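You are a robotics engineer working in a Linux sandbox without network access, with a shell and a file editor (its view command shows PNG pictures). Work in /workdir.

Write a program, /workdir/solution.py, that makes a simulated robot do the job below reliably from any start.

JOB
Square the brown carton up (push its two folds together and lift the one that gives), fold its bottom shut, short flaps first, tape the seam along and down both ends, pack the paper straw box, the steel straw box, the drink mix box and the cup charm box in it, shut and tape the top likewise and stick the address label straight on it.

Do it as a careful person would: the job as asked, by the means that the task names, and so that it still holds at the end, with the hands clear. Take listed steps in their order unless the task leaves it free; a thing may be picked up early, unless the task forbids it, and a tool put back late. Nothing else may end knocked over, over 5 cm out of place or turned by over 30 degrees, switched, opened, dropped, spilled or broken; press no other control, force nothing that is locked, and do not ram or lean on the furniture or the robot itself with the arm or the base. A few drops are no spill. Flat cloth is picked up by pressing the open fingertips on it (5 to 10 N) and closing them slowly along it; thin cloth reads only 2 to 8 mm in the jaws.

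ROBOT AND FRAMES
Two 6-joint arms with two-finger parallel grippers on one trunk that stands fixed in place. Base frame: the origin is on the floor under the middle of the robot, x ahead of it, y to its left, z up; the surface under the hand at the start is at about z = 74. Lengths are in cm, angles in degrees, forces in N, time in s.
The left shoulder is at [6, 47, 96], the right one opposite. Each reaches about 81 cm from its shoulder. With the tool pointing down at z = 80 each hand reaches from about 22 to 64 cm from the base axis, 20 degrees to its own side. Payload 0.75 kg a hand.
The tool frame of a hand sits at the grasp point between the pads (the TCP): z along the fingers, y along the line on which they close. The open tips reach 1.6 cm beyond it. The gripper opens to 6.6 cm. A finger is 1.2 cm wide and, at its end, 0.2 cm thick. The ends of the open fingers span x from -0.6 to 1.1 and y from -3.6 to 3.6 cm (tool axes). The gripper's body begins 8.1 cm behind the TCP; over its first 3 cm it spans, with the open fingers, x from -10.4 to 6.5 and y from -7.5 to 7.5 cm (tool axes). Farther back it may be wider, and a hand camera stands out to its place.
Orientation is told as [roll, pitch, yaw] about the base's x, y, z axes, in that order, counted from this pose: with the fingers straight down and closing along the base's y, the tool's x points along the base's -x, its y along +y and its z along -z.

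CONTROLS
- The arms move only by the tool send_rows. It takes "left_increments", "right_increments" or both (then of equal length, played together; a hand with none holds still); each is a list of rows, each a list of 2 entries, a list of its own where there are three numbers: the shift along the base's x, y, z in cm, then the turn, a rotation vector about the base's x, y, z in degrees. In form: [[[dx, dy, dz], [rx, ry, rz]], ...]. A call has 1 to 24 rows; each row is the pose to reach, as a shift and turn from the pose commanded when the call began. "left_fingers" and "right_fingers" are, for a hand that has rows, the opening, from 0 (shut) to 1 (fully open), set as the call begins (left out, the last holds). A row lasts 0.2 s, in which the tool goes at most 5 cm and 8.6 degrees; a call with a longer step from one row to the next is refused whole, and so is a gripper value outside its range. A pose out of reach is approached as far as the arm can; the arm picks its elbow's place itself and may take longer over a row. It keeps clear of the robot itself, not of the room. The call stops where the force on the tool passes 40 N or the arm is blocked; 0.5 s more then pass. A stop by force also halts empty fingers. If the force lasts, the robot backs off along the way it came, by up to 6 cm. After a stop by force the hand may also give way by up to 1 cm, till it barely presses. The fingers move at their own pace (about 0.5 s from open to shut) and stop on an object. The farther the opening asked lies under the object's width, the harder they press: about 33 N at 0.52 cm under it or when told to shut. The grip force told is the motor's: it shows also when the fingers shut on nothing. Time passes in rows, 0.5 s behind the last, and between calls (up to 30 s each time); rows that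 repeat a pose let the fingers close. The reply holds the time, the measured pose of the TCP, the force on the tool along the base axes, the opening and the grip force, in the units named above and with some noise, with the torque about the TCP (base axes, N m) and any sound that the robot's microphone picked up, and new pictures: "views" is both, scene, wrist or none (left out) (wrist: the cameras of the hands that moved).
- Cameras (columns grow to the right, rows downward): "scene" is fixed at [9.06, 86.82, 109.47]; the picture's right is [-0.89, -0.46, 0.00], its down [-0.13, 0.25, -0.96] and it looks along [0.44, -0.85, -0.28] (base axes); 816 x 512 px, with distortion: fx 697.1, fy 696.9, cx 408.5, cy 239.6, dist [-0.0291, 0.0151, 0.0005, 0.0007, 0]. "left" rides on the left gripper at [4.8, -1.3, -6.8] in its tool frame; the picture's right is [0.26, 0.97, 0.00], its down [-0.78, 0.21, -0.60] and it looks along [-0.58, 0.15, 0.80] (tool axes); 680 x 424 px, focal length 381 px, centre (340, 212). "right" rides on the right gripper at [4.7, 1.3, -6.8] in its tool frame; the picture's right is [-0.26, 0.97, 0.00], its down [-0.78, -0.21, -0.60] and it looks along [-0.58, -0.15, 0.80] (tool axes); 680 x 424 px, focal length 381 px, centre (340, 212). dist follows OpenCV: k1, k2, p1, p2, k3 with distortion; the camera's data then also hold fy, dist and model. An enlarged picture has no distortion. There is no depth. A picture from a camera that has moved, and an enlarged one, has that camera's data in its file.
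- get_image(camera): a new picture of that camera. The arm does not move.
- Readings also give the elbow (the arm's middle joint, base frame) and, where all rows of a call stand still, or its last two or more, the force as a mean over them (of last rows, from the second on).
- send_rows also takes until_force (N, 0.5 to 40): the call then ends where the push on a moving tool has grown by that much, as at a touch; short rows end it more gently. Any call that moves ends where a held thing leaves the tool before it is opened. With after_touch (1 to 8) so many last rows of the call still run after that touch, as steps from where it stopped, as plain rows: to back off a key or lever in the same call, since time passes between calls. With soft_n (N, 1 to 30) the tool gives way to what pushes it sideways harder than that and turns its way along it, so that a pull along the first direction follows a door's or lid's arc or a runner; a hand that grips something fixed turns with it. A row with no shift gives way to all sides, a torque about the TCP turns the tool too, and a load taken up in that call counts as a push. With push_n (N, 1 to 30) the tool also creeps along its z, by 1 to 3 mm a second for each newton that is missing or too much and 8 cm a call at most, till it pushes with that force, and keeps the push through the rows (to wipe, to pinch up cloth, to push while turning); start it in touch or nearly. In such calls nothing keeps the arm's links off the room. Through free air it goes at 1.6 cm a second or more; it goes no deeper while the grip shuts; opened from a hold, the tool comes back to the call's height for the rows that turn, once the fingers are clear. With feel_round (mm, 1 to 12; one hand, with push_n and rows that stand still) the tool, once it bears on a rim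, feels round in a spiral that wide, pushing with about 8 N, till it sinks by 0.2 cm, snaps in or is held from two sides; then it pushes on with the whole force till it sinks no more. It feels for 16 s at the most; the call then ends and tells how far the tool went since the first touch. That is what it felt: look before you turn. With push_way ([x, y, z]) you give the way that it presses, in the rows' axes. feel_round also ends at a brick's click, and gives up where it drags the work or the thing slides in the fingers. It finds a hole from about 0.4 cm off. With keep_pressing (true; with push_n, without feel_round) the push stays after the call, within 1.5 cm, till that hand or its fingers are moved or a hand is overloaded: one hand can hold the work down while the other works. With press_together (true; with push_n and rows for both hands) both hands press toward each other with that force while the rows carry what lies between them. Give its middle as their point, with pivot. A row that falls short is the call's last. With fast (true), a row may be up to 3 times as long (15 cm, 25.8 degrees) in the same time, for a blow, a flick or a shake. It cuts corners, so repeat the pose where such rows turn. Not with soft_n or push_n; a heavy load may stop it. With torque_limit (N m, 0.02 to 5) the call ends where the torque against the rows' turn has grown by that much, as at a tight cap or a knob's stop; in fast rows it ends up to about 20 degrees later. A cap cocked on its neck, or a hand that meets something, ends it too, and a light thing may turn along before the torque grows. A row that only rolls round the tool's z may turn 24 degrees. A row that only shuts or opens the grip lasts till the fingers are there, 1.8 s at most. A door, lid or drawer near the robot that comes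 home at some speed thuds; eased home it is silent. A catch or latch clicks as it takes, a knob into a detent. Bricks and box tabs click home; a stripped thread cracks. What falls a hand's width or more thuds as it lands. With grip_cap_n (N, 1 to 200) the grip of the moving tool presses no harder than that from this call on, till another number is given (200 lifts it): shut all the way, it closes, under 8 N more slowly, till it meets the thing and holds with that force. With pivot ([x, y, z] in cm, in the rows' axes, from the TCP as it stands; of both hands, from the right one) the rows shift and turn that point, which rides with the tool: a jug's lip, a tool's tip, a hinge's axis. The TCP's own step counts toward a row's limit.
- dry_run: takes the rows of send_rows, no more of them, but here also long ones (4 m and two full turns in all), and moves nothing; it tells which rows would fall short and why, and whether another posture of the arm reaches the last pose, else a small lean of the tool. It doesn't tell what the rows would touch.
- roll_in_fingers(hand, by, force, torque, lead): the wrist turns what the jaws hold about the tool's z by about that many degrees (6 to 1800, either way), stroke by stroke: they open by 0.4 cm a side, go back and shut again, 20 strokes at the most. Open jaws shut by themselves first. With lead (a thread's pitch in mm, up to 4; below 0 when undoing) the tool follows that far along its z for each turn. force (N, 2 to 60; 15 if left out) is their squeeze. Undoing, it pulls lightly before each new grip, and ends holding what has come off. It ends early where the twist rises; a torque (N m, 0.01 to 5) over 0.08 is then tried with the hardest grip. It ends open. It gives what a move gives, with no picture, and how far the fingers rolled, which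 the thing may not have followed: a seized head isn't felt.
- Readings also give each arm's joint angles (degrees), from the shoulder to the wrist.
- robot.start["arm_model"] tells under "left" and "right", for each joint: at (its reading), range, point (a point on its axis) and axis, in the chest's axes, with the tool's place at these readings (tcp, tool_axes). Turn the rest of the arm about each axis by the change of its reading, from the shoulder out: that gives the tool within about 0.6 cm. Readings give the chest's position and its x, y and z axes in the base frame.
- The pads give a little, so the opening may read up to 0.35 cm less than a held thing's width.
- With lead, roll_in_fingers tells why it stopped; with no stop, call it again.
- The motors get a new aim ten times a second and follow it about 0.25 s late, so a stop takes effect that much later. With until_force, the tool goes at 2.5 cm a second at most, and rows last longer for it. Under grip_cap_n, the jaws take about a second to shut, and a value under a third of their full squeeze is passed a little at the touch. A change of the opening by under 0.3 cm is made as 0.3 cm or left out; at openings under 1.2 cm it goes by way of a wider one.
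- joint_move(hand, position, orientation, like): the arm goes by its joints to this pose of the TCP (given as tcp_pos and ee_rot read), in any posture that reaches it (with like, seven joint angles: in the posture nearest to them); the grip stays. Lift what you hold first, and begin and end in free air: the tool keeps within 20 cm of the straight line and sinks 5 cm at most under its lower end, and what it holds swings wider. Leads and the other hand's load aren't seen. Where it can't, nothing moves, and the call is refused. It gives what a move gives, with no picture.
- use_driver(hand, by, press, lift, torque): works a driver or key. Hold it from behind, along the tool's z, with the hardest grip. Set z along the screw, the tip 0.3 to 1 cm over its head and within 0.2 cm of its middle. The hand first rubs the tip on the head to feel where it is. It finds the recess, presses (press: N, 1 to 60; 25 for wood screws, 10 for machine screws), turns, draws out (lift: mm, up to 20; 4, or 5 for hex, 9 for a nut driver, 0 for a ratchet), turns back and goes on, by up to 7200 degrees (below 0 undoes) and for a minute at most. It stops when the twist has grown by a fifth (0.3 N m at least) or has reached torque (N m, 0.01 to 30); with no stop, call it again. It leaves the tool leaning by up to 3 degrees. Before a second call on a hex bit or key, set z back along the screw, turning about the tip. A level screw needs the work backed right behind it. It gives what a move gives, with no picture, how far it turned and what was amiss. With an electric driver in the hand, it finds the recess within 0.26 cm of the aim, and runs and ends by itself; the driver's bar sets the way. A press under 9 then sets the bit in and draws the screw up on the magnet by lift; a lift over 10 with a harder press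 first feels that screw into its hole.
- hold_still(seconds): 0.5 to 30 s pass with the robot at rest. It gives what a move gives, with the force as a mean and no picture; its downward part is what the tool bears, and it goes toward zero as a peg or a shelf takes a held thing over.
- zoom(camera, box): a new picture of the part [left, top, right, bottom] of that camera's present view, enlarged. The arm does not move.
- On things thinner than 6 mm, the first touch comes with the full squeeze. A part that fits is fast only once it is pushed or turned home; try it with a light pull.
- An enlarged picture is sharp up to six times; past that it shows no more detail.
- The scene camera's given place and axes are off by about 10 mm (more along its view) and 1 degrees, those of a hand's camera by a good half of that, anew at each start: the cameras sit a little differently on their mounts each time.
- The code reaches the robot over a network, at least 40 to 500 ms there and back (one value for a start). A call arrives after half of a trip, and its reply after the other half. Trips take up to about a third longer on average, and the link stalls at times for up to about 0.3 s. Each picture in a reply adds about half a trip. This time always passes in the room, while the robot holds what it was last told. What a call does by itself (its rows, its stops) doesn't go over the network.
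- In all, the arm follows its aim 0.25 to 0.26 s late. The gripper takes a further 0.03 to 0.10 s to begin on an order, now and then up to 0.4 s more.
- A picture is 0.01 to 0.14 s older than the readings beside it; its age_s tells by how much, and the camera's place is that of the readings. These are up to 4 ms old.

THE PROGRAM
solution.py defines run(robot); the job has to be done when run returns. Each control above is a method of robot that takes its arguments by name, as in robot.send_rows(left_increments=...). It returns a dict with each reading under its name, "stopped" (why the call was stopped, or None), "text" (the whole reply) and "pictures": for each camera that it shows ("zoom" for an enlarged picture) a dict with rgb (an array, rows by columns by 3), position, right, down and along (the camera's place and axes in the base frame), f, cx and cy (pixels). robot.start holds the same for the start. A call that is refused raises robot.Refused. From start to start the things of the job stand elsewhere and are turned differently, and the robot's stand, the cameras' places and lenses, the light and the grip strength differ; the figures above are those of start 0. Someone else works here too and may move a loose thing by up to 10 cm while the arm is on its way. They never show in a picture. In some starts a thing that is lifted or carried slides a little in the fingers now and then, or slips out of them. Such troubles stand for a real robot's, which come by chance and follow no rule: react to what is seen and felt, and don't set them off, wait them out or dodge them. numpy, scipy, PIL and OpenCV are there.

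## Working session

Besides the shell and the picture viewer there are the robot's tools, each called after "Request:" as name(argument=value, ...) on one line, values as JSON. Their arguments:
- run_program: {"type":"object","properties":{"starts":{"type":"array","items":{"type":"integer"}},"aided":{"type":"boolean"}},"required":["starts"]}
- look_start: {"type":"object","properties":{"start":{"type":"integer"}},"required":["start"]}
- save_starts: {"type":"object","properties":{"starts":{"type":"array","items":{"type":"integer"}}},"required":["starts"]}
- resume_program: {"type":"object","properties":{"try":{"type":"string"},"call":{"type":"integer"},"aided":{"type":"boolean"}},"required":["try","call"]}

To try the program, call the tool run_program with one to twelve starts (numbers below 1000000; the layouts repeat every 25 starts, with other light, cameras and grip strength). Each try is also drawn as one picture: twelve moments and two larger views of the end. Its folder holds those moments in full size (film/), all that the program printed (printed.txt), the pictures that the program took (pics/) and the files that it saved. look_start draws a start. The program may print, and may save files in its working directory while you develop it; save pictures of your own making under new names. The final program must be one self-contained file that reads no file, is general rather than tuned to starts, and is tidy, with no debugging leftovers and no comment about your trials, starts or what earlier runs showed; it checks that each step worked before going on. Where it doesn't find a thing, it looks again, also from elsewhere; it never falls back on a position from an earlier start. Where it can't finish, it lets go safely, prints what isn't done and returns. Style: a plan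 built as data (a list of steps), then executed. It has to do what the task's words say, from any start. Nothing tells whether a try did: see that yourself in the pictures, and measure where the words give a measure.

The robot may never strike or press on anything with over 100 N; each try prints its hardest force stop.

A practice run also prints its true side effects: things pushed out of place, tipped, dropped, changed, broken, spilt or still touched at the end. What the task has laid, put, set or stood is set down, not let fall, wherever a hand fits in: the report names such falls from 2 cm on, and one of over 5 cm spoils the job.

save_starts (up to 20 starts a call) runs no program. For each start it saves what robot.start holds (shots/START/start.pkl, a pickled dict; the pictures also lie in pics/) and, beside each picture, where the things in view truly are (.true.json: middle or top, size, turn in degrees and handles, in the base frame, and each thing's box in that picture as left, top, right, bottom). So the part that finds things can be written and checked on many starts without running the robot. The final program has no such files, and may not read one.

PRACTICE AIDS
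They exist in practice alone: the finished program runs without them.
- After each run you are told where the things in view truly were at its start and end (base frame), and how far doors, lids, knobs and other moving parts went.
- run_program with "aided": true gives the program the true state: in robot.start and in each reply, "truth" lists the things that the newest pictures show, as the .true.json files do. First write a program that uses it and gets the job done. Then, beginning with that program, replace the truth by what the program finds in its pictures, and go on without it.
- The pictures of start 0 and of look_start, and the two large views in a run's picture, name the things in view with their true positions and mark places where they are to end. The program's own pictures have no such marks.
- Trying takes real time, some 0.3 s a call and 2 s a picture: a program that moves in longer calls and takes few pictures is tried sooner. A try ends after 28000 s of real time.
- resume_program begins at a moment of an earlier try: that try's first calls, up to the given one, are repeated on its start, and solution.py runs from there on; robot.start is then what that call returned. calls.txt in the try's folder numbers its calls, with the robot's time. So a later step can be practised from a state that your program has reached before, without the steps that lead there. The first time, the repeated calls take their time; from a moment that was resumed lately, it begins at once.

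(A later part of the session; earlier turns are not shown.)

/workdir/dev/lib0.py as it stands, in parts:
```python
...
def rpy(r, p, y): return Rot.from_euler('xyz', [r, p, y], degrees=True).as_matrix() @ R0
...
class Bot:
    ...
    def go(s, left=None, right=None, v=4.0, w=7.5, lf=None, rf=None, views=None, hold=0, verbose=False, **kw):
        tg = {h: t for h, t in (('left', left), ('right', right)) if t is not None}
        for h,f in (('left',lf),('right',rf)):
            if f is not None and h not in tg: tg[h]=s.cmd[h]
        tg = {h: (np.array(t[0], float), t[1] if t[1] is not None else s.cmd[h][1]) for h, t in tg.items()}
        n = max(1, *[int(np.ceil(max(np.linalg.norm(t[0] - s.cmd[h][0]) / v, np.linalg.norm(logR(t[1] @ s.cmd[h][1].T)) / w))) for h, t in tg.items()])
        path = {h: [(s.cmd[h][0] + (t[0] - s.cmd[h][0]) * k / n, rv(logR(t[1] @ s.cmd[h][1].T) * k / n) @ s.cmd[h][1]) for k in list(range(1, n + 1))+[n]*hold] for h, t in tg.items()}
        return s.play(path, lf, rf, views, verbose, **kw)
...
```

Request:
run_program(starts=[0], aided=true)

```text
start 0: the program ran to its end; ended at 18 s after 9 calls; force stops 0; side effects: none; picture: runs/004_start0/film.png
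truly, at the start (base frame, cm): brown carton middle [49.2, 4.8, 74.2], turned -95.0 degrees; paper straw box middle [52.5, 44.5, 76.0], turned -4.0 degrees; brown carton inside top [45.0, 5.1, 81.3], turned -95.0 degrees; steel straw box middle [52.0, 37.3, 75.6], turned -4.0 degrees; drink mix box middle [56.7, 29.6, 76.2], turned -4.0 degrees; cup charm box middle [46.3, 30.3, 75.9], turned -4.0 degrees; address label middle [59.3, -26.8, 81.5], turned -80.0 degrees; brown carton back bottom flap middle [39.7, -8.4, 75.1], turned to 0.0 degrees (shut 90.0, open 0.0); brown carton right bottom flap middle [39.8, -12.0, 74.4], turned to -0.0 degrees (shut 90.0, open 0.0); brown carton front bottom flap middle [40.8, 5.5, 74.2], turned to 0.0 degrees (shut 90.0, open 0.0); brown carton left bottom flap middle [41.5, 9.0, 74.8], turned to 0.0 degrees (shut 90.0, open 0.0); white goods tray middle [52.0, 37.2, 74.6], turned -94.0 degrees; brown carton back wall middle [48.0, -9.1, 75.1], turned to 178.0 degrees (shut 90.0, open 0.0); brown carton left wall middle [49.5, 8.3, 74.8], turned to 2.0 degrees (shut 90.0, open 0.0); brown carton back top flap middle [56.4, -9.9, 75.1], turned to 0.0 degrees (shut 90.0, open 0.0); brown carton front top flap middle [57.5, 4.1, 74.2], turned to 0.0 degrees (shut 90.0, open 0.0)
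truly, at the end (base frame, cm): brown carton middle [49.2, 4.8, 74.2], turned -95.0 degrees; paper straw box middle [52.5, 44.5, 76.0], turned -4.0 degrees; brown carton inside top [45.0, 5.1, 81.3], turned -95.0 degrees; steel straw box middle [52.0, 37.3, 75.6], turned -4.0 degrees; drink mix box middle [56.7, 29.6, 76.2], turned -4.0 degrees; cup charm box middle [46.3, 30.3, 75.9], turned -4.0 degrees; address label middle [59.3, -26.8, 81.5], turned -80.0 degrees; red tape gun middle [50.9, -44.6, 76.9], turned -2.0 degrees; white goods tray middle [52.0, 37.2, 74.6], turned -94.0 degrees; label feeder middle [61.9, -26.3, 77.7], turned -80.0 degrees; brown carton left bottom flap middle [41.5, 9.0, 74.8], turned to 0.0 degrees (shut 90.0, open 0.0); brown carton left wall middle [49.5, 8.3, 74.8], turned to 2.0 degrees (shut 90.0, open 0.0); brown carton front bottom flap middle [40.8, 5.5, 74.2], turned to 0.0 degrees (shut 90.0, open 0.0); brown carton left top flap middle [57.5, 7.6, 74.8], turned to 0.0 degrees (shut 90.0, open 0.0); brown carton front top flap middle [57.5, 4.1, 74.2], turned to 0.0 degrees (shut 90.0, open 0.0); brown carton right top flap middle [55.7, -13.3, 74.4], turned to -0.0 degrees (shut 90.0, open 0.0)
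truly, parts that move: brown carton back bottom flap turns from 90 (shut) to 0 (open) degrees: 0 at the start, 0 to 0 on the way, 0 at the end; brown carton right bottom flap turns from 90 (shut) to 0 (open) degrees: -0 at the start, -0 to -0 on the way, -0 at the end; brown carton front bottom flap turns from 90 (shut) to 0 (open) degrees: 0 at the start, 0 to 0 on the way, 0 at the end; brown carton left bottom flap turns from 90 (shut) to 0 (open) degrees: 0 at the start, 0 to 0 on the way, 0 at the end; brown carton back wall turns from 90 (shut) to 0 (open) degrees: 178 at the start, 178 to 178 on the way, 178 at the end; brown carton left wall turns from 90 (shut) to 0 (open) degrees: 2 at the start, 2 to 2 on the way, 2 at the end; brown carton back top flap turns from 90 (shut) to 0 (open) degrees: 0 at the start, 0 to 0 on the way, 0 at the end; brown carton front top flap turns from 90 (shut) to 0 (open) degrees: 0 at the start, 0 to 0 on the way, 0 at the end

chest axes: [[1.0, 0.0, 0.0], [0.0, 1.0, 0.0], [0.0, 0.0, 1.0]]
time: 10.8
left_tcp_pos: [44.98, 24.9, 99.16]
left_ee_rot: [0.5, 0.7, 0.2]
left_contact_force: [8.6, -4.3, 0.5]
left_mean force: [8.49, -5.43, -0.31]
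left_torque: [0.03, -0.11, 0.07]
left_finger_gap: 6.6
left_grasp_force: 0.1
left_joint angles: [29.6, 18.8, 0.0, 77.6, -0.1, 84.5, 29.7]
left_elbow: [19.29, 39.4, 122.51]
right_tcp_pos: [41.35, -28.8, 85.98]
right_ee_rot: [0.1, -29.1, 0.3]
right_contact_force: [7.4, 5.2, -3.4]
right_mean force: [7.03, 4.15, -3.3]
right_torque: [-0.15, 0.08, -0.06]
right_finger_gap: 6.6
right_grasp_force: 0.0
right_joint angles: [35.2, 8.5, 0.0, 126.9, -39.9, 25.5, 68.4]
right_elbow: [14.4, -41.01, 124.82]
right joints allow a turn about the tool's z of: [100.0, -240.0]
chest position: [0.01, -0.0, 95.99]
chest axes: [[1.0, 0.0, 0.0], [0.0, 1.0, 0.0], [0.0, 0.0, 1.0]]
time: 14.6
left_tcp_pos: [44.96, 24.92, 99.2]
left_ee_rot: [0.5, 0.6, 0.2]
left_contact_force: [7.5, -5.6, -0.8]
left_mean force: [7.03, -4.44, -0.54]
left_torque: [0.03, -0.05, 0.12]
left_finger_gap: 6.6
left_grasp_force: 0.0
left_joint angles: [29.6, 18.7, 0.0, 77.6, -0.1, 84.5, 29.7]
left_elbow: [19.31, 39.49, 122.48]
right_tcp_pos: [57.3, -44.58, 88.06]
right_ee_rot: [1.2, 20.7, -0.2]
right_contact_force: [-13.4, -0.2, 0.5]
right_mean force: [-16.54, -0.2, -0.97]
right_torque: [-0.14, -0.03, -0.12]
right_finger_gap: 6.6
right_grasp_force: 0.1
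right_joint angles: [2.0, 57.0, 0.0, 34.1, 2.0, 109.6, 2.6]
right_elbow: [34.39, -46.0, 107.29]
right joints allow a turn about the tool's z of: [170.0, -170.0]
chest position: [0.01, -0.0, 95.99]
chest axes: [[1.0, 0.0, 0.0], [0.0, 1.0, 0.0], [0.0, 0.0, 1.0]]
time: 17.8
left_tcp_pos: [44.96, 24.92, 99.24]
left_ee_rot: [0.5, 0.6, 0.1]
left_contact_force: [5.4, -4.5, -1.3]
left_mean force: [6.48, -4.08, 0.0]
left_torque: [0.02, -0.08, 0.11]
left_finger_gap: 6.6
left_grasp_force: 0.0
left_joint angles: [29.6, 18.7, 0.0, 77.7, -0.1, 84.5, 29.7]
left_elbow: [19.31, 39.49, 122.48]
right_tcp_pos: [55.15, -52.5, 87.14]
right_ee_rot: [3.3, 0.6, 69.8]
right_contact_force: [14.7, -1.4, -2.3]
right_mean force: [14.64, -1.34, -2.09]
right_torque: [-0.09, 0.13, -0.11]
right_finger_gap: 6.6
right_grasp_force: 0.0
right_joint angles: [-6.4, 35.6, 0.0, 73.6, 0.2, 74.1, -76.4]
right_elbow: [28.08, -49.5, 116.89]
right joints allow a turn about the tool's z of: [250.0, -90.0]
chest position: [0.01, -0.0, 95.99]
chest axes: [[1.0, 0.0, 0.0], [0.0, 1.0, 0.0], [0.0, 0.0, 1.0]]
```

```bash
cd /workdir; ls -R runs/004_start0; cat runs/004_start0/calls.txt | cut -c1-300; head -5 runs/004_start0/printed.txt
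```

```text
runs/004_start0:
calls.txt
film
film.png
pics
printed.txt
solution.py

runs/004_start0/film:
00_0s.png
01_0s.png
02_4s.png
03_4s.png
04_4s.png
05_11s.png
06_11s.png
07_18s.png
08_18s.png
09_18s.png
10_18s.png
11_18s.png

runs/004_start0/pics:
000_left.json
000_left.png
000_right.json
000_right.png
000_scene.json
000_scene.png
001_zoom.json
001_zoom.png
002_zoom.json
002_zoom.png
003_left.json
003_left.png
003_right.json
003_right.png
003_scene.json
003_scene.png
004_left.json
004_left.png
004_right.json
004_right.png
005_left.json
005_left.png
005_right.json
005_right.png
006_right.json
006_right.png
009_right.json
009_right.png
010_right.json
010_right.png
1 0.1 s zoom
2 0.4 s zoom
3 3.8 s send_rows
4 5.8 s send_rows
5 7.9 s send_rows
6 10.8 s send_rows
7 12.7 s send_rows
8 14.6 s send_rows
9 17.8 s send_rows
['stopped', 'text', 'time', 'left_tcp_pos', 'left_ee_rot', 'left_contact_force', 'left_torque', 'left_finger_gap', 'left_grasp_force', 'left_joint angles', 'left_elbow', 'right_tcp_pos', 'right_ee_rot', 'right_contact_force', 'right_torque', 'right_finger_gap', 'right_grasp_force', 'right_joint angles', 'right_elbow', 'chest position', 'chest axes', 'truth', 'pictures', 'arm_model'] ['Refused', '__class__', '__delattr__', '__dict__', '__dir__', '__doc__', '__eq__', '__firstlineno__', '__format__', '__ge__', '__getattr__', '__getattribute__', '__getstate__', '__gt__', '__hash__', '__init__', '__init_subclass__', '__le__', '__lt__', '__module__', '__ne__', '__new__', '__reduce__', '__reduce_ex__', '__repr__', '__setattr__', '__sizeof__', '__static_attributes__', '__str__', '__subclasshook__', '__weakref__', '_answer', '_n', 'start']
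time: 3.8
left_tcp_pos: [49.83, 5.18, 99.34]
left_ee_rot: [1.1, -34.8, -0.7]
left_contact_force: [-7.9, 11.9, -1.2]
```

View /workdir/runs/004_start0/film.png

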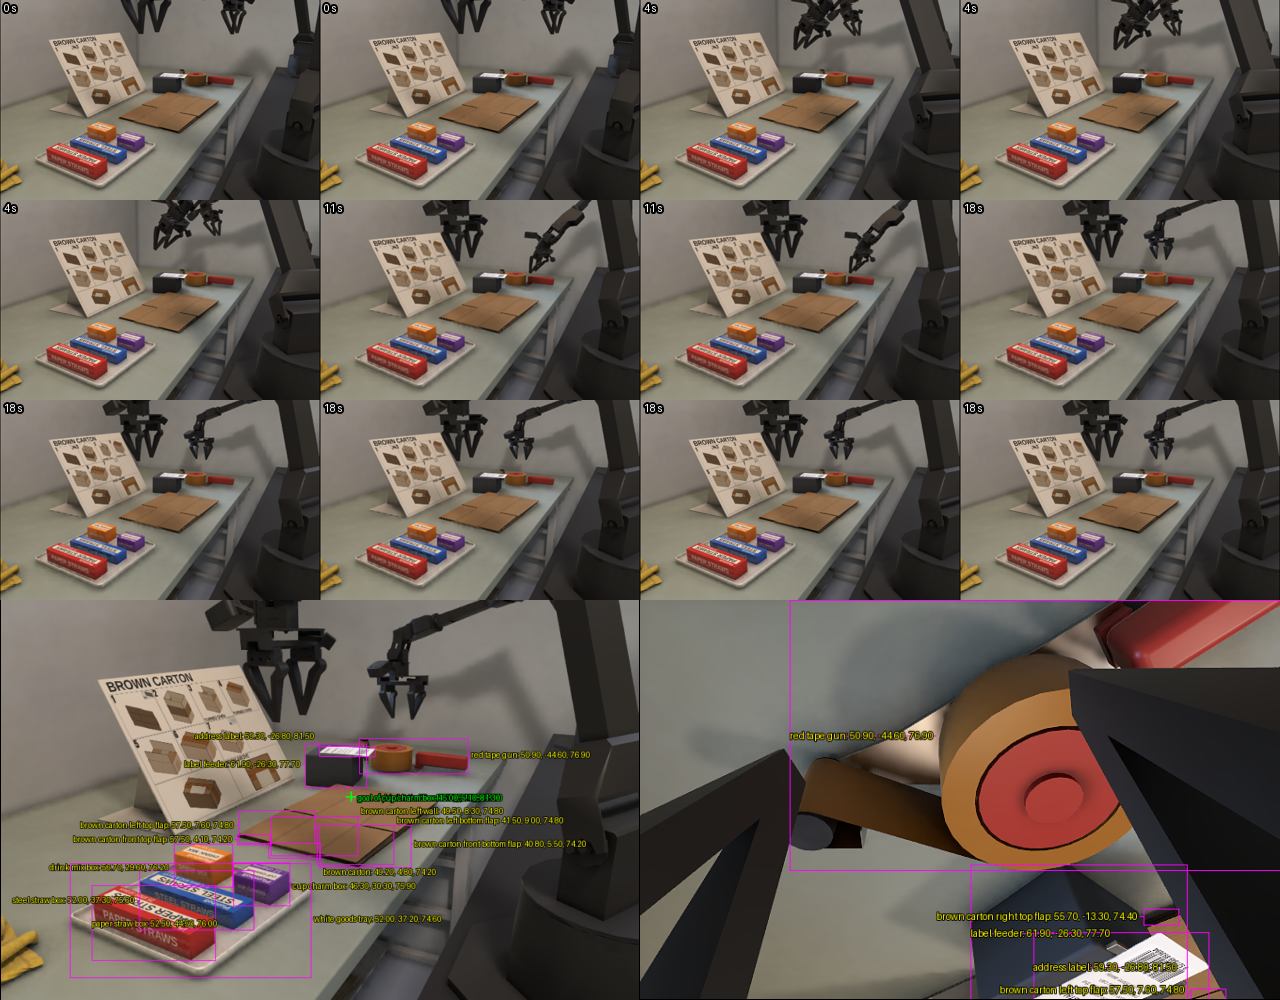

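```bash
cd /workdir; cat > dev/mont.py <<'E'
import sys
from PIL import Image, ImageDraw
def mont(files,out='m.png',cols=2,w=680):
    ims=[Image.open(f).convert('RGB') for f in files]
    ims=[i.resize((w,int(i.height*w/i.width)),Image.LANCZOS) for i in ims]
    h=max(i.height for i in ims); rows=(len(ims)+cols-1)//cols
    W=Image.new('RGB',(w*cols,h*rows))
    for k,i in enumerate(ims):
        ImageDraw.Draw(i).text((3,3),'/'.join(files[k].split('/')[-1:]),fill=(255,255,0))
        W.paste(i,((k%cols)*w,(k//cols)*h))
    W.save(out)
if __name__=='__main__':
    mont(sys.argv[3:],'/workdir/m.png',int(sys.argv[1]),int(sys.argv[2]))
E
cd runs/004_start0/pics; python3 ../../../dev/mont.py 2 800 003_left.png 003_right.png 004_left.png 004_right.png 005_right.png 006_right.png 009_right.png 002_zoom.png
```

```text
(no output)
```

View /workdir/m.png

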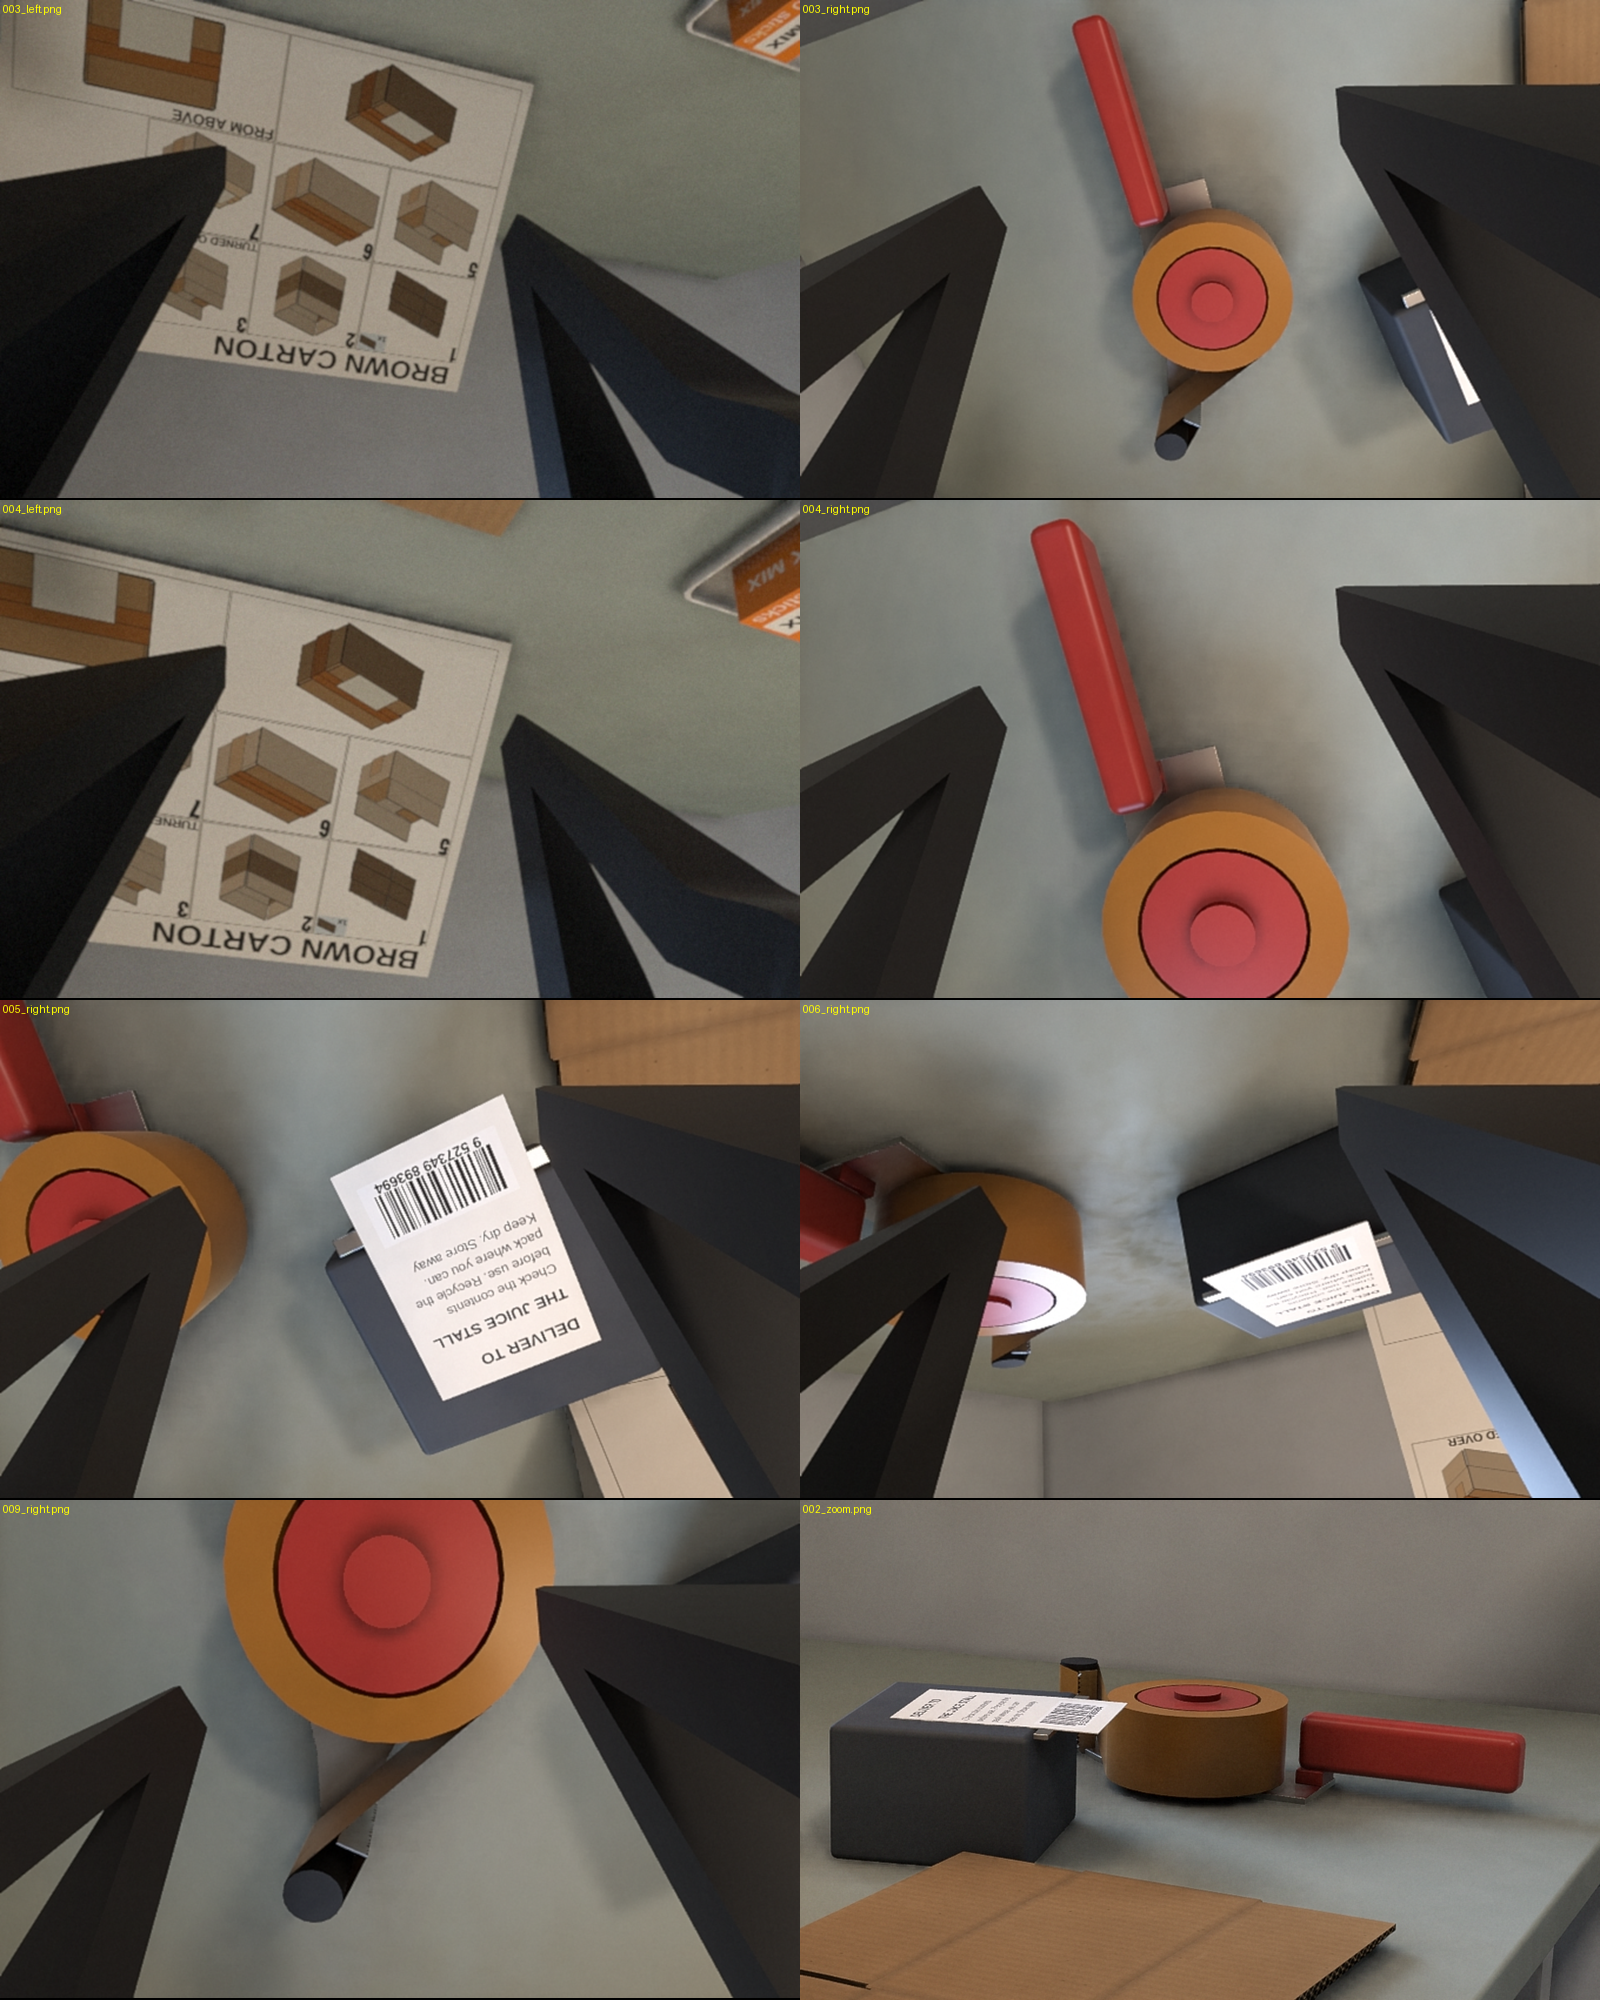

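View /workdir/runs/004_start0/pics/001_zoom.png

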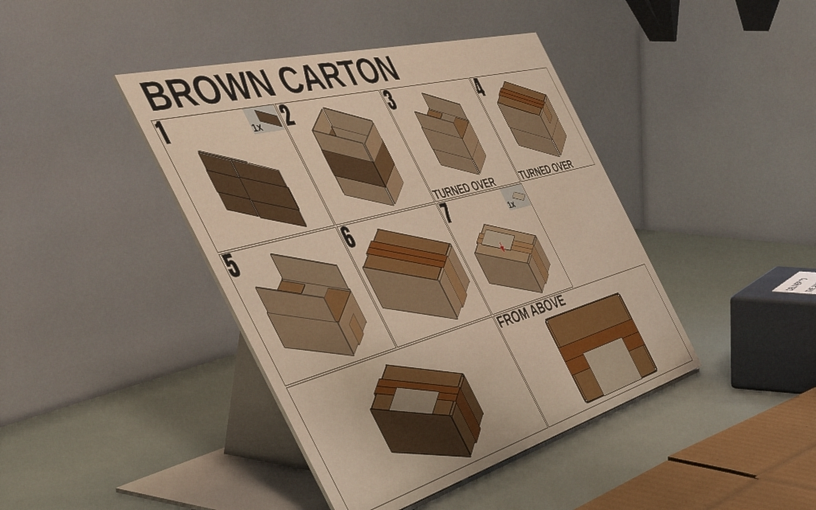

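```bash
cd /workdir; cat > dev/e1.py <<'E'
def proj(pic,P):
    d=np.array(P,float)-pic['position']; z=d@pic['along']
    return np.array([pic['cx']+pic['f']*(d@pic['right'])/z, pic['cy']+pic['f']*(d@pic['down'])/z])
def run(robot):
    b=Bot(robot)
    b.go(left=([52,0,94],rpy(0,-15,0)),right=([45,-42,100],rpy(0,20,0)),views='both',hold=2)
    robot.zoom(camera='left',box=[100,160,440,372])
    for t in b.last['truth']: print(t)
    b.go(left=([58,2,90],rpy(0,-10,0)),views='both',hold=2)
    robot.zoom(camera='left',box=[150,100,490,312])
    b.go(left=([45,25,100],rpy(0,0,0)),right=([62,-42,100],rpy(0,10,0)),hold=2)
    def head(P):
        p=b.last['pictures']['right']; u,v=proj(p,P); print(u,v)
        u=np.clip(u,90,590); v=np.clip(v,60,360)
        robot.zoom(camera='right',box=[int(u-90),int(v-56),int(u+90),int(v+56)])
    b.go(right=([64,-44,86],rpy(0,20,0)),views='wrist',hold=2); head([64,-46,78])
    b.go(right=([64,-41,86],rpy(0,0,-90)),views='wrist',hold=2); head([64,-46,77])
    b.go(right=([63,-41.5,83],rpy(0,-25,-90)),views='wrist',hold=2); head([64,-46,77])
    b.go(right=([64,-44,90],rpy(0,0,0)))
    b.go(right=([64,-51,84],rpy(0,-15,90)),views='wrist',hold=2); head([64,-46,77])
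    for t in b.last['truth']: print(t)
E
cat dev/lib0.py dev/e1.py > solution.py
```

```text
(no output)
```

Request:
run_program(starts=[0], aided=true)

```text
start 0: the program ran to its end; ended at 23 s after 14 calls; force stops 0; side effects: none; picture: runs/005_start0/film.png
truly, at the start (base frame, cm): brown carton middle [49.2, 4.8, 74.2], turned -95.0 degrees; paper straw box middle [52.5, 44.5, 76.0], turned -4.0 degrees; brown carton inside top [45.0, 5.1, 81.3], turned -95.0 degrees; steel straw box middle [52.0, 37.3, 75.6], turned -4.0 degrees; drink mix box middle [56.7, 29.6, 76.2], turned -4.0 degrees; cup charm box middle [46.3, 30.3, 75.9], turned -4.0 degrees; address label middle [59.3, -26.8, 81.5], turned -80.0 degrees; brown carton back bottom flap middle [39.7, -8.4, 75.1], turned to 0.0 degrees (shut 90.0, open 0.0); brown carton right bottom flap middle [39.8, -12.0, 74.4], turned to -0.0 degrees (shut 90.0, open 0.0); brown carton front bottom flap middle [40.8, 5.5, 74.2], turned to 0.0 degrees (shut 90.0, open 0.0); brown carton left bottom flap middle [41.5, 9.0, 74.8], turned to 0.0 degrees (shut 90.0, open 0.0); white goods tray middle [52.0, 37.2, 74.6], turned -94.0 degrees; brown carton back wall middle [48.0, -9.1, 75.1], turned to 178.0 degrees (shut 90.0, open 0.0); brown carton left wall middle [49.5, 8.3, 74.8], turned to 2.0 degrees (shut 90.0, open 0.0); brown carton back top flap middle [56.4, -9.9, 75.1], turned to 0.0 degrees (shut 90.0, open 0.0); brown carton front top flap middle [57.5, 4.1, 74.2], turned to 0.0 degrees (shut 90.0, open 0.0)
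truly, at the end (base frame, cm): brown carton middle [49.2, 4.8, 74.2], turned -95.0 degrees; paper straw box middle [52.5, 44.5, 76.0], turned -4.0 degrees; brown carton inside top [45.0, 5.1, 81.3], turned -95.0 degrees; steel straw box middle [52.0, 37.3, 75.6], turned -4.0 degrees; drink mix box middle [56.7, 29.6, 76.2], turned -4.0 degrees; cup charm box middle [46.3, 30.3, 75.9], turned -4.0 degrees; address label middle [59.3, -26.8, 81.5], turned -80.0 degrees; red tape gun middle [50.9, -44.6, 76.9], turned -2.0 degrees; label feeder middle [61.9, -26.3, 77.7], turned -80.0 degrees; brown carton left bottom flap middle [41.5, 9.0, 74.8], turned to 0.0 degrees (shut 90.0, open 0.0); white goods tray middle [52.0, 37.2, 74.6], turned -94.0 degrees; brown carton left wall middle [49.5, 8.3, 74.8], turned to 2.0 degrees (shut 90.0, open 0.0); brown carton front bottom flap middle [40.8, 5.5, 74.2], turned to 0.0 degrees (shut 90.0, open 0.0); brown carton right top flap middle [55.7, -13.3, 74.4], turned to -0.0 degrees (shut 90.0, open 0.0); brown carton right wall middle [47.7, -12.7, 74.4], turned to 2.0 degrees (shut 90.0, open 0.0); brown carton left top flap middle [57.5, 7.6, 74.8], turned to 0.0 degrees (shut 90.0, open 0.0)
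truly, parts that move: brown carton back bottom flap turns from 90 (shut) to 0 (open) degrees: 0 at the start, 0 to 0 on the way, 0 at the end; brown carton right bottom flap turns from 90 (shut) to 0 (open) degrees: -0 at the start, -0 to -0 on the way, -0 at the end; brown carton front bottom flap turns from 90 (shut) to 0 (open) degrees: 0 at the start, 0 to 0 on the way, 0 at the end; brown carton left bottom flap turns from 90 (shut) to 0 (open) degrees: 0 at the start, 0 to 0 on the way, 0 at the end; brown carton back wall turns from 90 (shut) to 0 (open) degrees: 178 at the start, 178 to 178 on the way, 178 at the end; brown carton left wall turns from 90 (shut) to 0 (open) degrees: 2 at the start, 2 to 2 on the way, 2 at the end; brown carton back top flap turns from 90 (shut) to 0 (open) degrees: 0 at the start, 0 to 0 on the way, 0 at the end; brown carton front top flap turns from 90 (shut) to 0 (open) degrees: 0 at the start, 0 to 0 on the way, 0 at the end
[21.0, 9.6, 0.4], 'yaw': -95.0, 'tilt': 0, 'foot_top_z': [74.0, 74.3]}
{'name': 'paper straw box', 'centre': [52.5, 44.5, 76.0], 'size': [16.0, 4.0, 3.2], 'yaw': -4.0, 'tilt': 0, 'foot_top_z': [74.4, 77.6]}
{'name': 'brown carton inside', 'top': [45.0, 5.1, 81.3], 'size': [19.8, 12.8], 'yaw': -95.0}
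{'name': 'steel straw box', 'centre': [52.0, 37.3, 75.6], 'size': [16.0, 4.0, 2.4], 'yaw': -4.0, 'tilt': 0, 'foot_top_z': [74.4, 76.8]}
{'name': 'drink mix box', 'centre': [56.7, 29.6, 76.2], 'size': [7.0, 4.5, 3.6], 'yaw': -4.0, 'tilt': 0, 'foot_top_z': [74.4, 78.0]}
{'name': 'cup charm box', 'centre': [46.3, 30.3, 75.9], 'size': [6.0, 4.5, 3.0], 'yaw': -4.0, 'tilt': 0, 'foot_top_z': [74.4, 77.4]}
{'name': 'address label', 'centre': [59.3, -26.8, 81.5], 'size': [7.6, 11.4, 0.0], 'yaw': -80.0, 'tilt': 0, 'foot_top_z': [81.4, 81.6]}
{'name': 'red tape gun', 'centre': [50.9, -44.6, 76.9], 'size': [30.7, 12.5, 5.8], 'yaw': -2.0, 'tilt': 0, 'foot_top_z': [74.0, 79.8], 'handles': [[41.5, -46.1, 76.9]]}
{'name': 'label feeder', 'centre': [61.9, -26.3, 77.7], 'size': [12.0, 11.8, 7.5], 'yaw': -80.0, 'tilt': 0, 'foot_top_z': [74.0, 81.5]}
{'name': 'brown carton left bottom flap', 'centre': [41.5, 9.0, 74.8], 'handles': [[38.6, 7.0, 74.9]], 'moves': 'turns', 'axis': [-0.08, -1.0, 0.03], 'pivot': [45.1, 8.7, 74.8], 'now': 0.0, 'shut_open': [90.0, 0.0]}
{'name': 'white goods tray', 'centre': [52.0, 37.2, 74.6], 'size': [22.0, 22.0, 1.2], 'yaw': -94.0, 'tilt': 0, 'foot_top_z': [74.0, 75.2]}
{'name': 'brown carton left wall', 'centre': [49.5, 8.3, 74.8], 'moves': 'turns', 'axis': [-1.0, 0.08, 0.0], 'pivot': [48.9, 1.3, 74.9], 'now': 2.0, 'shut_open': [90.0, 0.0]}
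{'name': 'brown carton front bottom flap', 'centre': [40.8, 5.5, 74.2], 'handles': [[38.4, 9.1, 74.2]], 'moves': 'turns', 'axis': [0.08, 1.0, 0.0], 'pivot': [44.4, 5.2, 74.2], 'now': 0.0, 'shut_open': [90.0, 0.0]}
{'name': 'brown carton right top flap', 'centre': [55.7, -13.3, 74.4], 'handles': [[58.4, -13.5, 74.4]], 'moves': 'turns', 'axis': [-0.08, -1.0, 0.03], 'pivot': [52.1, -13.0, 74.4], 'now': -0.0, 'shut_open': [90.0, 0.0]}
{'name': 'brown carton right wall', 'centre': [47.7, -12.7, 74.4], 'moves': 'turns', 'axis': [-1.0, 0.08, 0.0], 'pivot': [48.3, -5.7, 74.3], 'now': 2.0, 'shut_open': [90.0, 0.0]}
{'name': 'brown carton left top flap', 'centre': [57.5, 7.6, 74.8], 'handles': [[60.2, 7.4, 74.8]], 'moves': 'turns', 'axis': [0.08, 1.0, -0.03], 'pivot': [53.9, 7.9, 74.8], 'now': 0.0, 'shut_open': [90.0, 0.0]}
```

```bash
cd /workdir/runs/005_start0/pics; ls *.png; python3 ../../../dev/mont.py 2 750 $(ls *zoom.png | head -2) $(ls *right.png | tail -4) $(ls *zoom.png | tail -4)
```

```text
000_left.png
000_right.png
000_scene.png
001_left.png
001_right.png
001_scene.png
002_zoom.png
003_left.png
003_scene.png
004_zoom.png
006_right.png
007_zoom.png
008_right.png
010_zoom.png
011_right.png
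012_zoom.png
015_right.png
016_zoom.png
```

View /workdir/m.png

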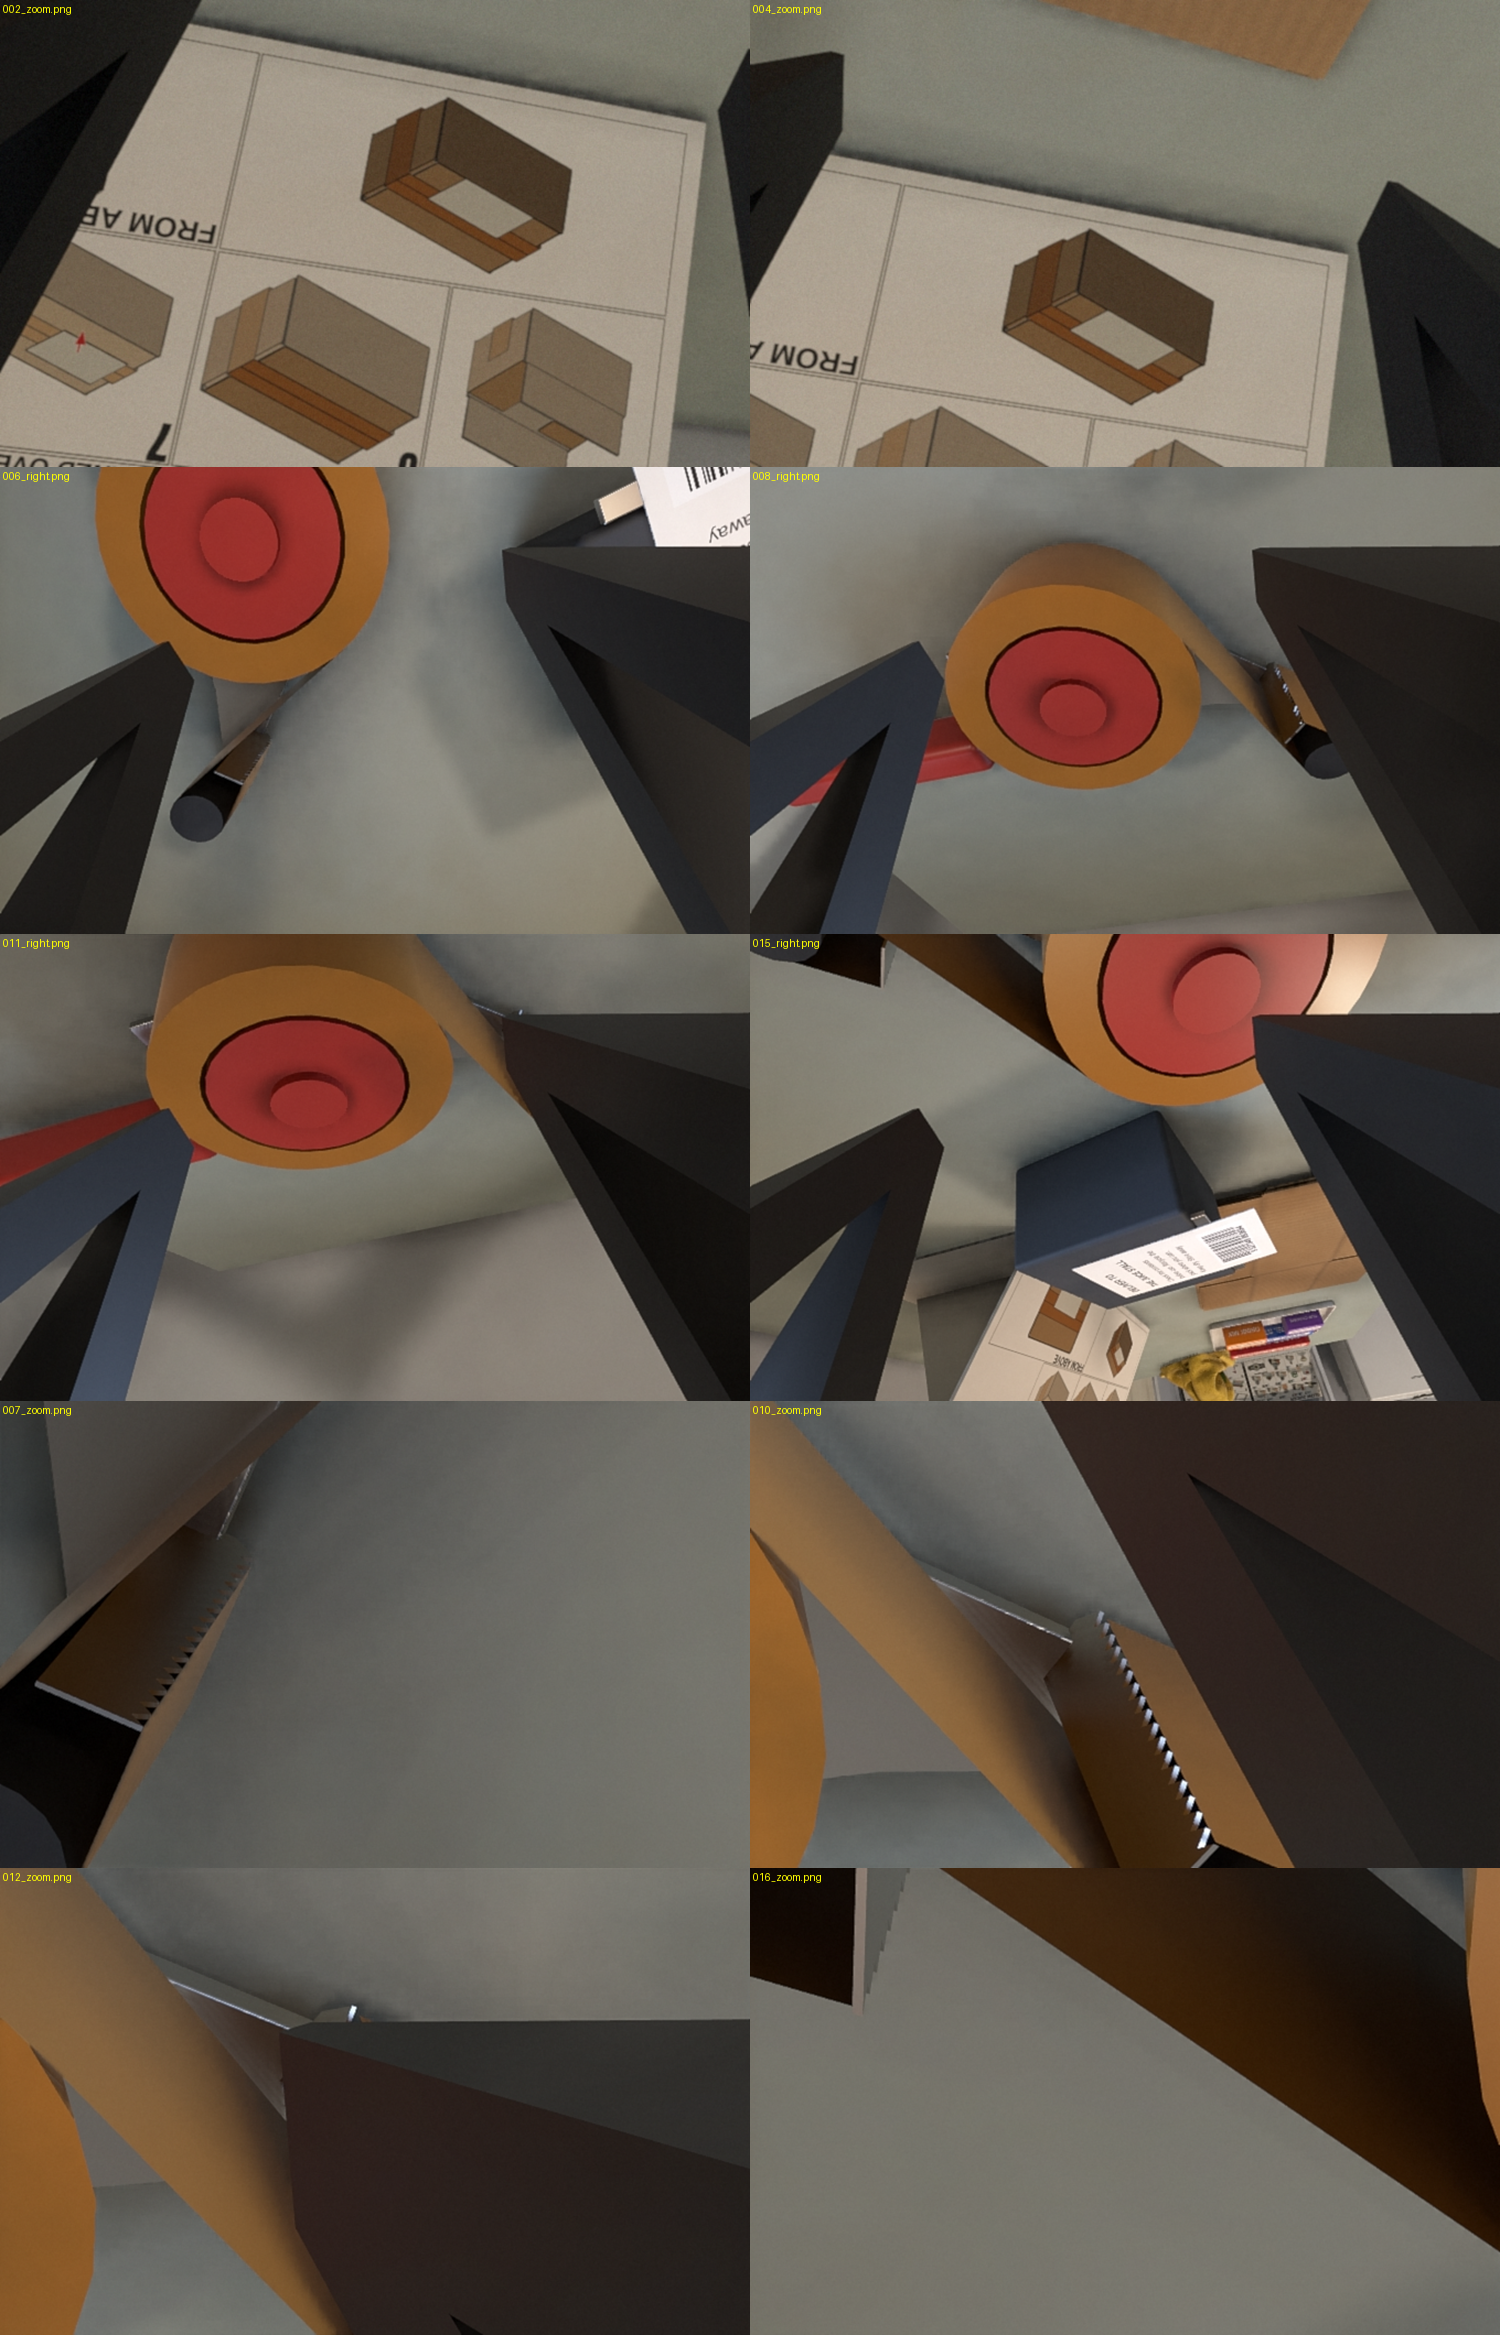

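```bash
cd /workdir
cat > dev/vis.py <<'E'
import json, numpy as np, cv2
def load(path):
    d=json.load(open(path+'.json')); d={k:(np.array(v) if isinstance(v,list) else v) for k,v in d.items()}
    d['rgb']=cv2.imread(path+'.png')[:,:,::-1].copy(); return d
def proj(pic,P):
    d=np.asarray(P,float)-pic['position']; z=d@pic['along']; x=(d@pic['right'])/z; y=(d@pic['down'])/z
    if 'dist' in pic:
        k1,k2,p1,p2,k3=pic['dist']; r=x*x+y*y; g=1+k1*r+k2*r*r+k3*r**3
        x,y=x*g+2*p1*x*y+p2*(r+2*x*x), y*g+p1*(r+2*y*y)+2*p2*x*y
    return np.stack([pic['cx']+pic['f']*x, pic['cy']+pic.get('fy',pic['f'])*y],-1)
def ortho(pic,z,x0,x1,y0,y1,s=20):
    X,Y=np.meshgrid(np.arange(x1,x0,-1/s),np.arange(y1,y0,-1/s),indexing='ij')
    uv=proj(pic,np.stack([X,Y,X*0+z],-1)).astype(np.float32)
    im=cv2.remap(pic['rgb'],uv[...,0],uv[...,1],cv2.INTER_LINEAR)
    for x in range(int(np.ceil(x0)),int(x1)+1):
        if x%5==0: cv2.line(im,(0,int((x1-x)*s)),(im.shape[1],int((x1-x)*s)),(0,255,0),1); cv2.putText(im,str(x),(0,int((x1-x)*s)),0,.4,(255,255,0))
    for y in range(int(np.ceil(y0)),int(y1)+1):
        if y%5==0: cv2.line(im,(int((y1-y)*s),0),(int((y1-y)*s),im.shape[0]),(0,255,0),1); cv2.putText(im,str(y),(int((y1-y)*s),10),0,.4,(255,255,0))
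    return im
def save(n,im): cv2.imwrite(n,im[:,:,::-1])
E
cat > /tmp/a.py <<'E'
import sys; sys.path.insert(0,'dev')
from vis import *
p=load('runs/004_start0/pics/003_right')
a=ortho(p,79.3,30,70,-54,-34,20)
p=load('runs/004_start0/pics/009_right')
b=ortho(p,79.3,50,70,-54,-34,40)
p=load('shots/0/pics/000_scene')
c=ortho(p,74,20,100,-70,70,5)
W=np.zeros((1200,1200,3),np.uint8); W[:800,:400]=a[:800,:400]; W[:800,400:]=b[:800,:800]; W[800:,:700]=c[:400,:700]
save('m.png',W)
E
python3 /tmp/a.py
```

```text
(no output)
```

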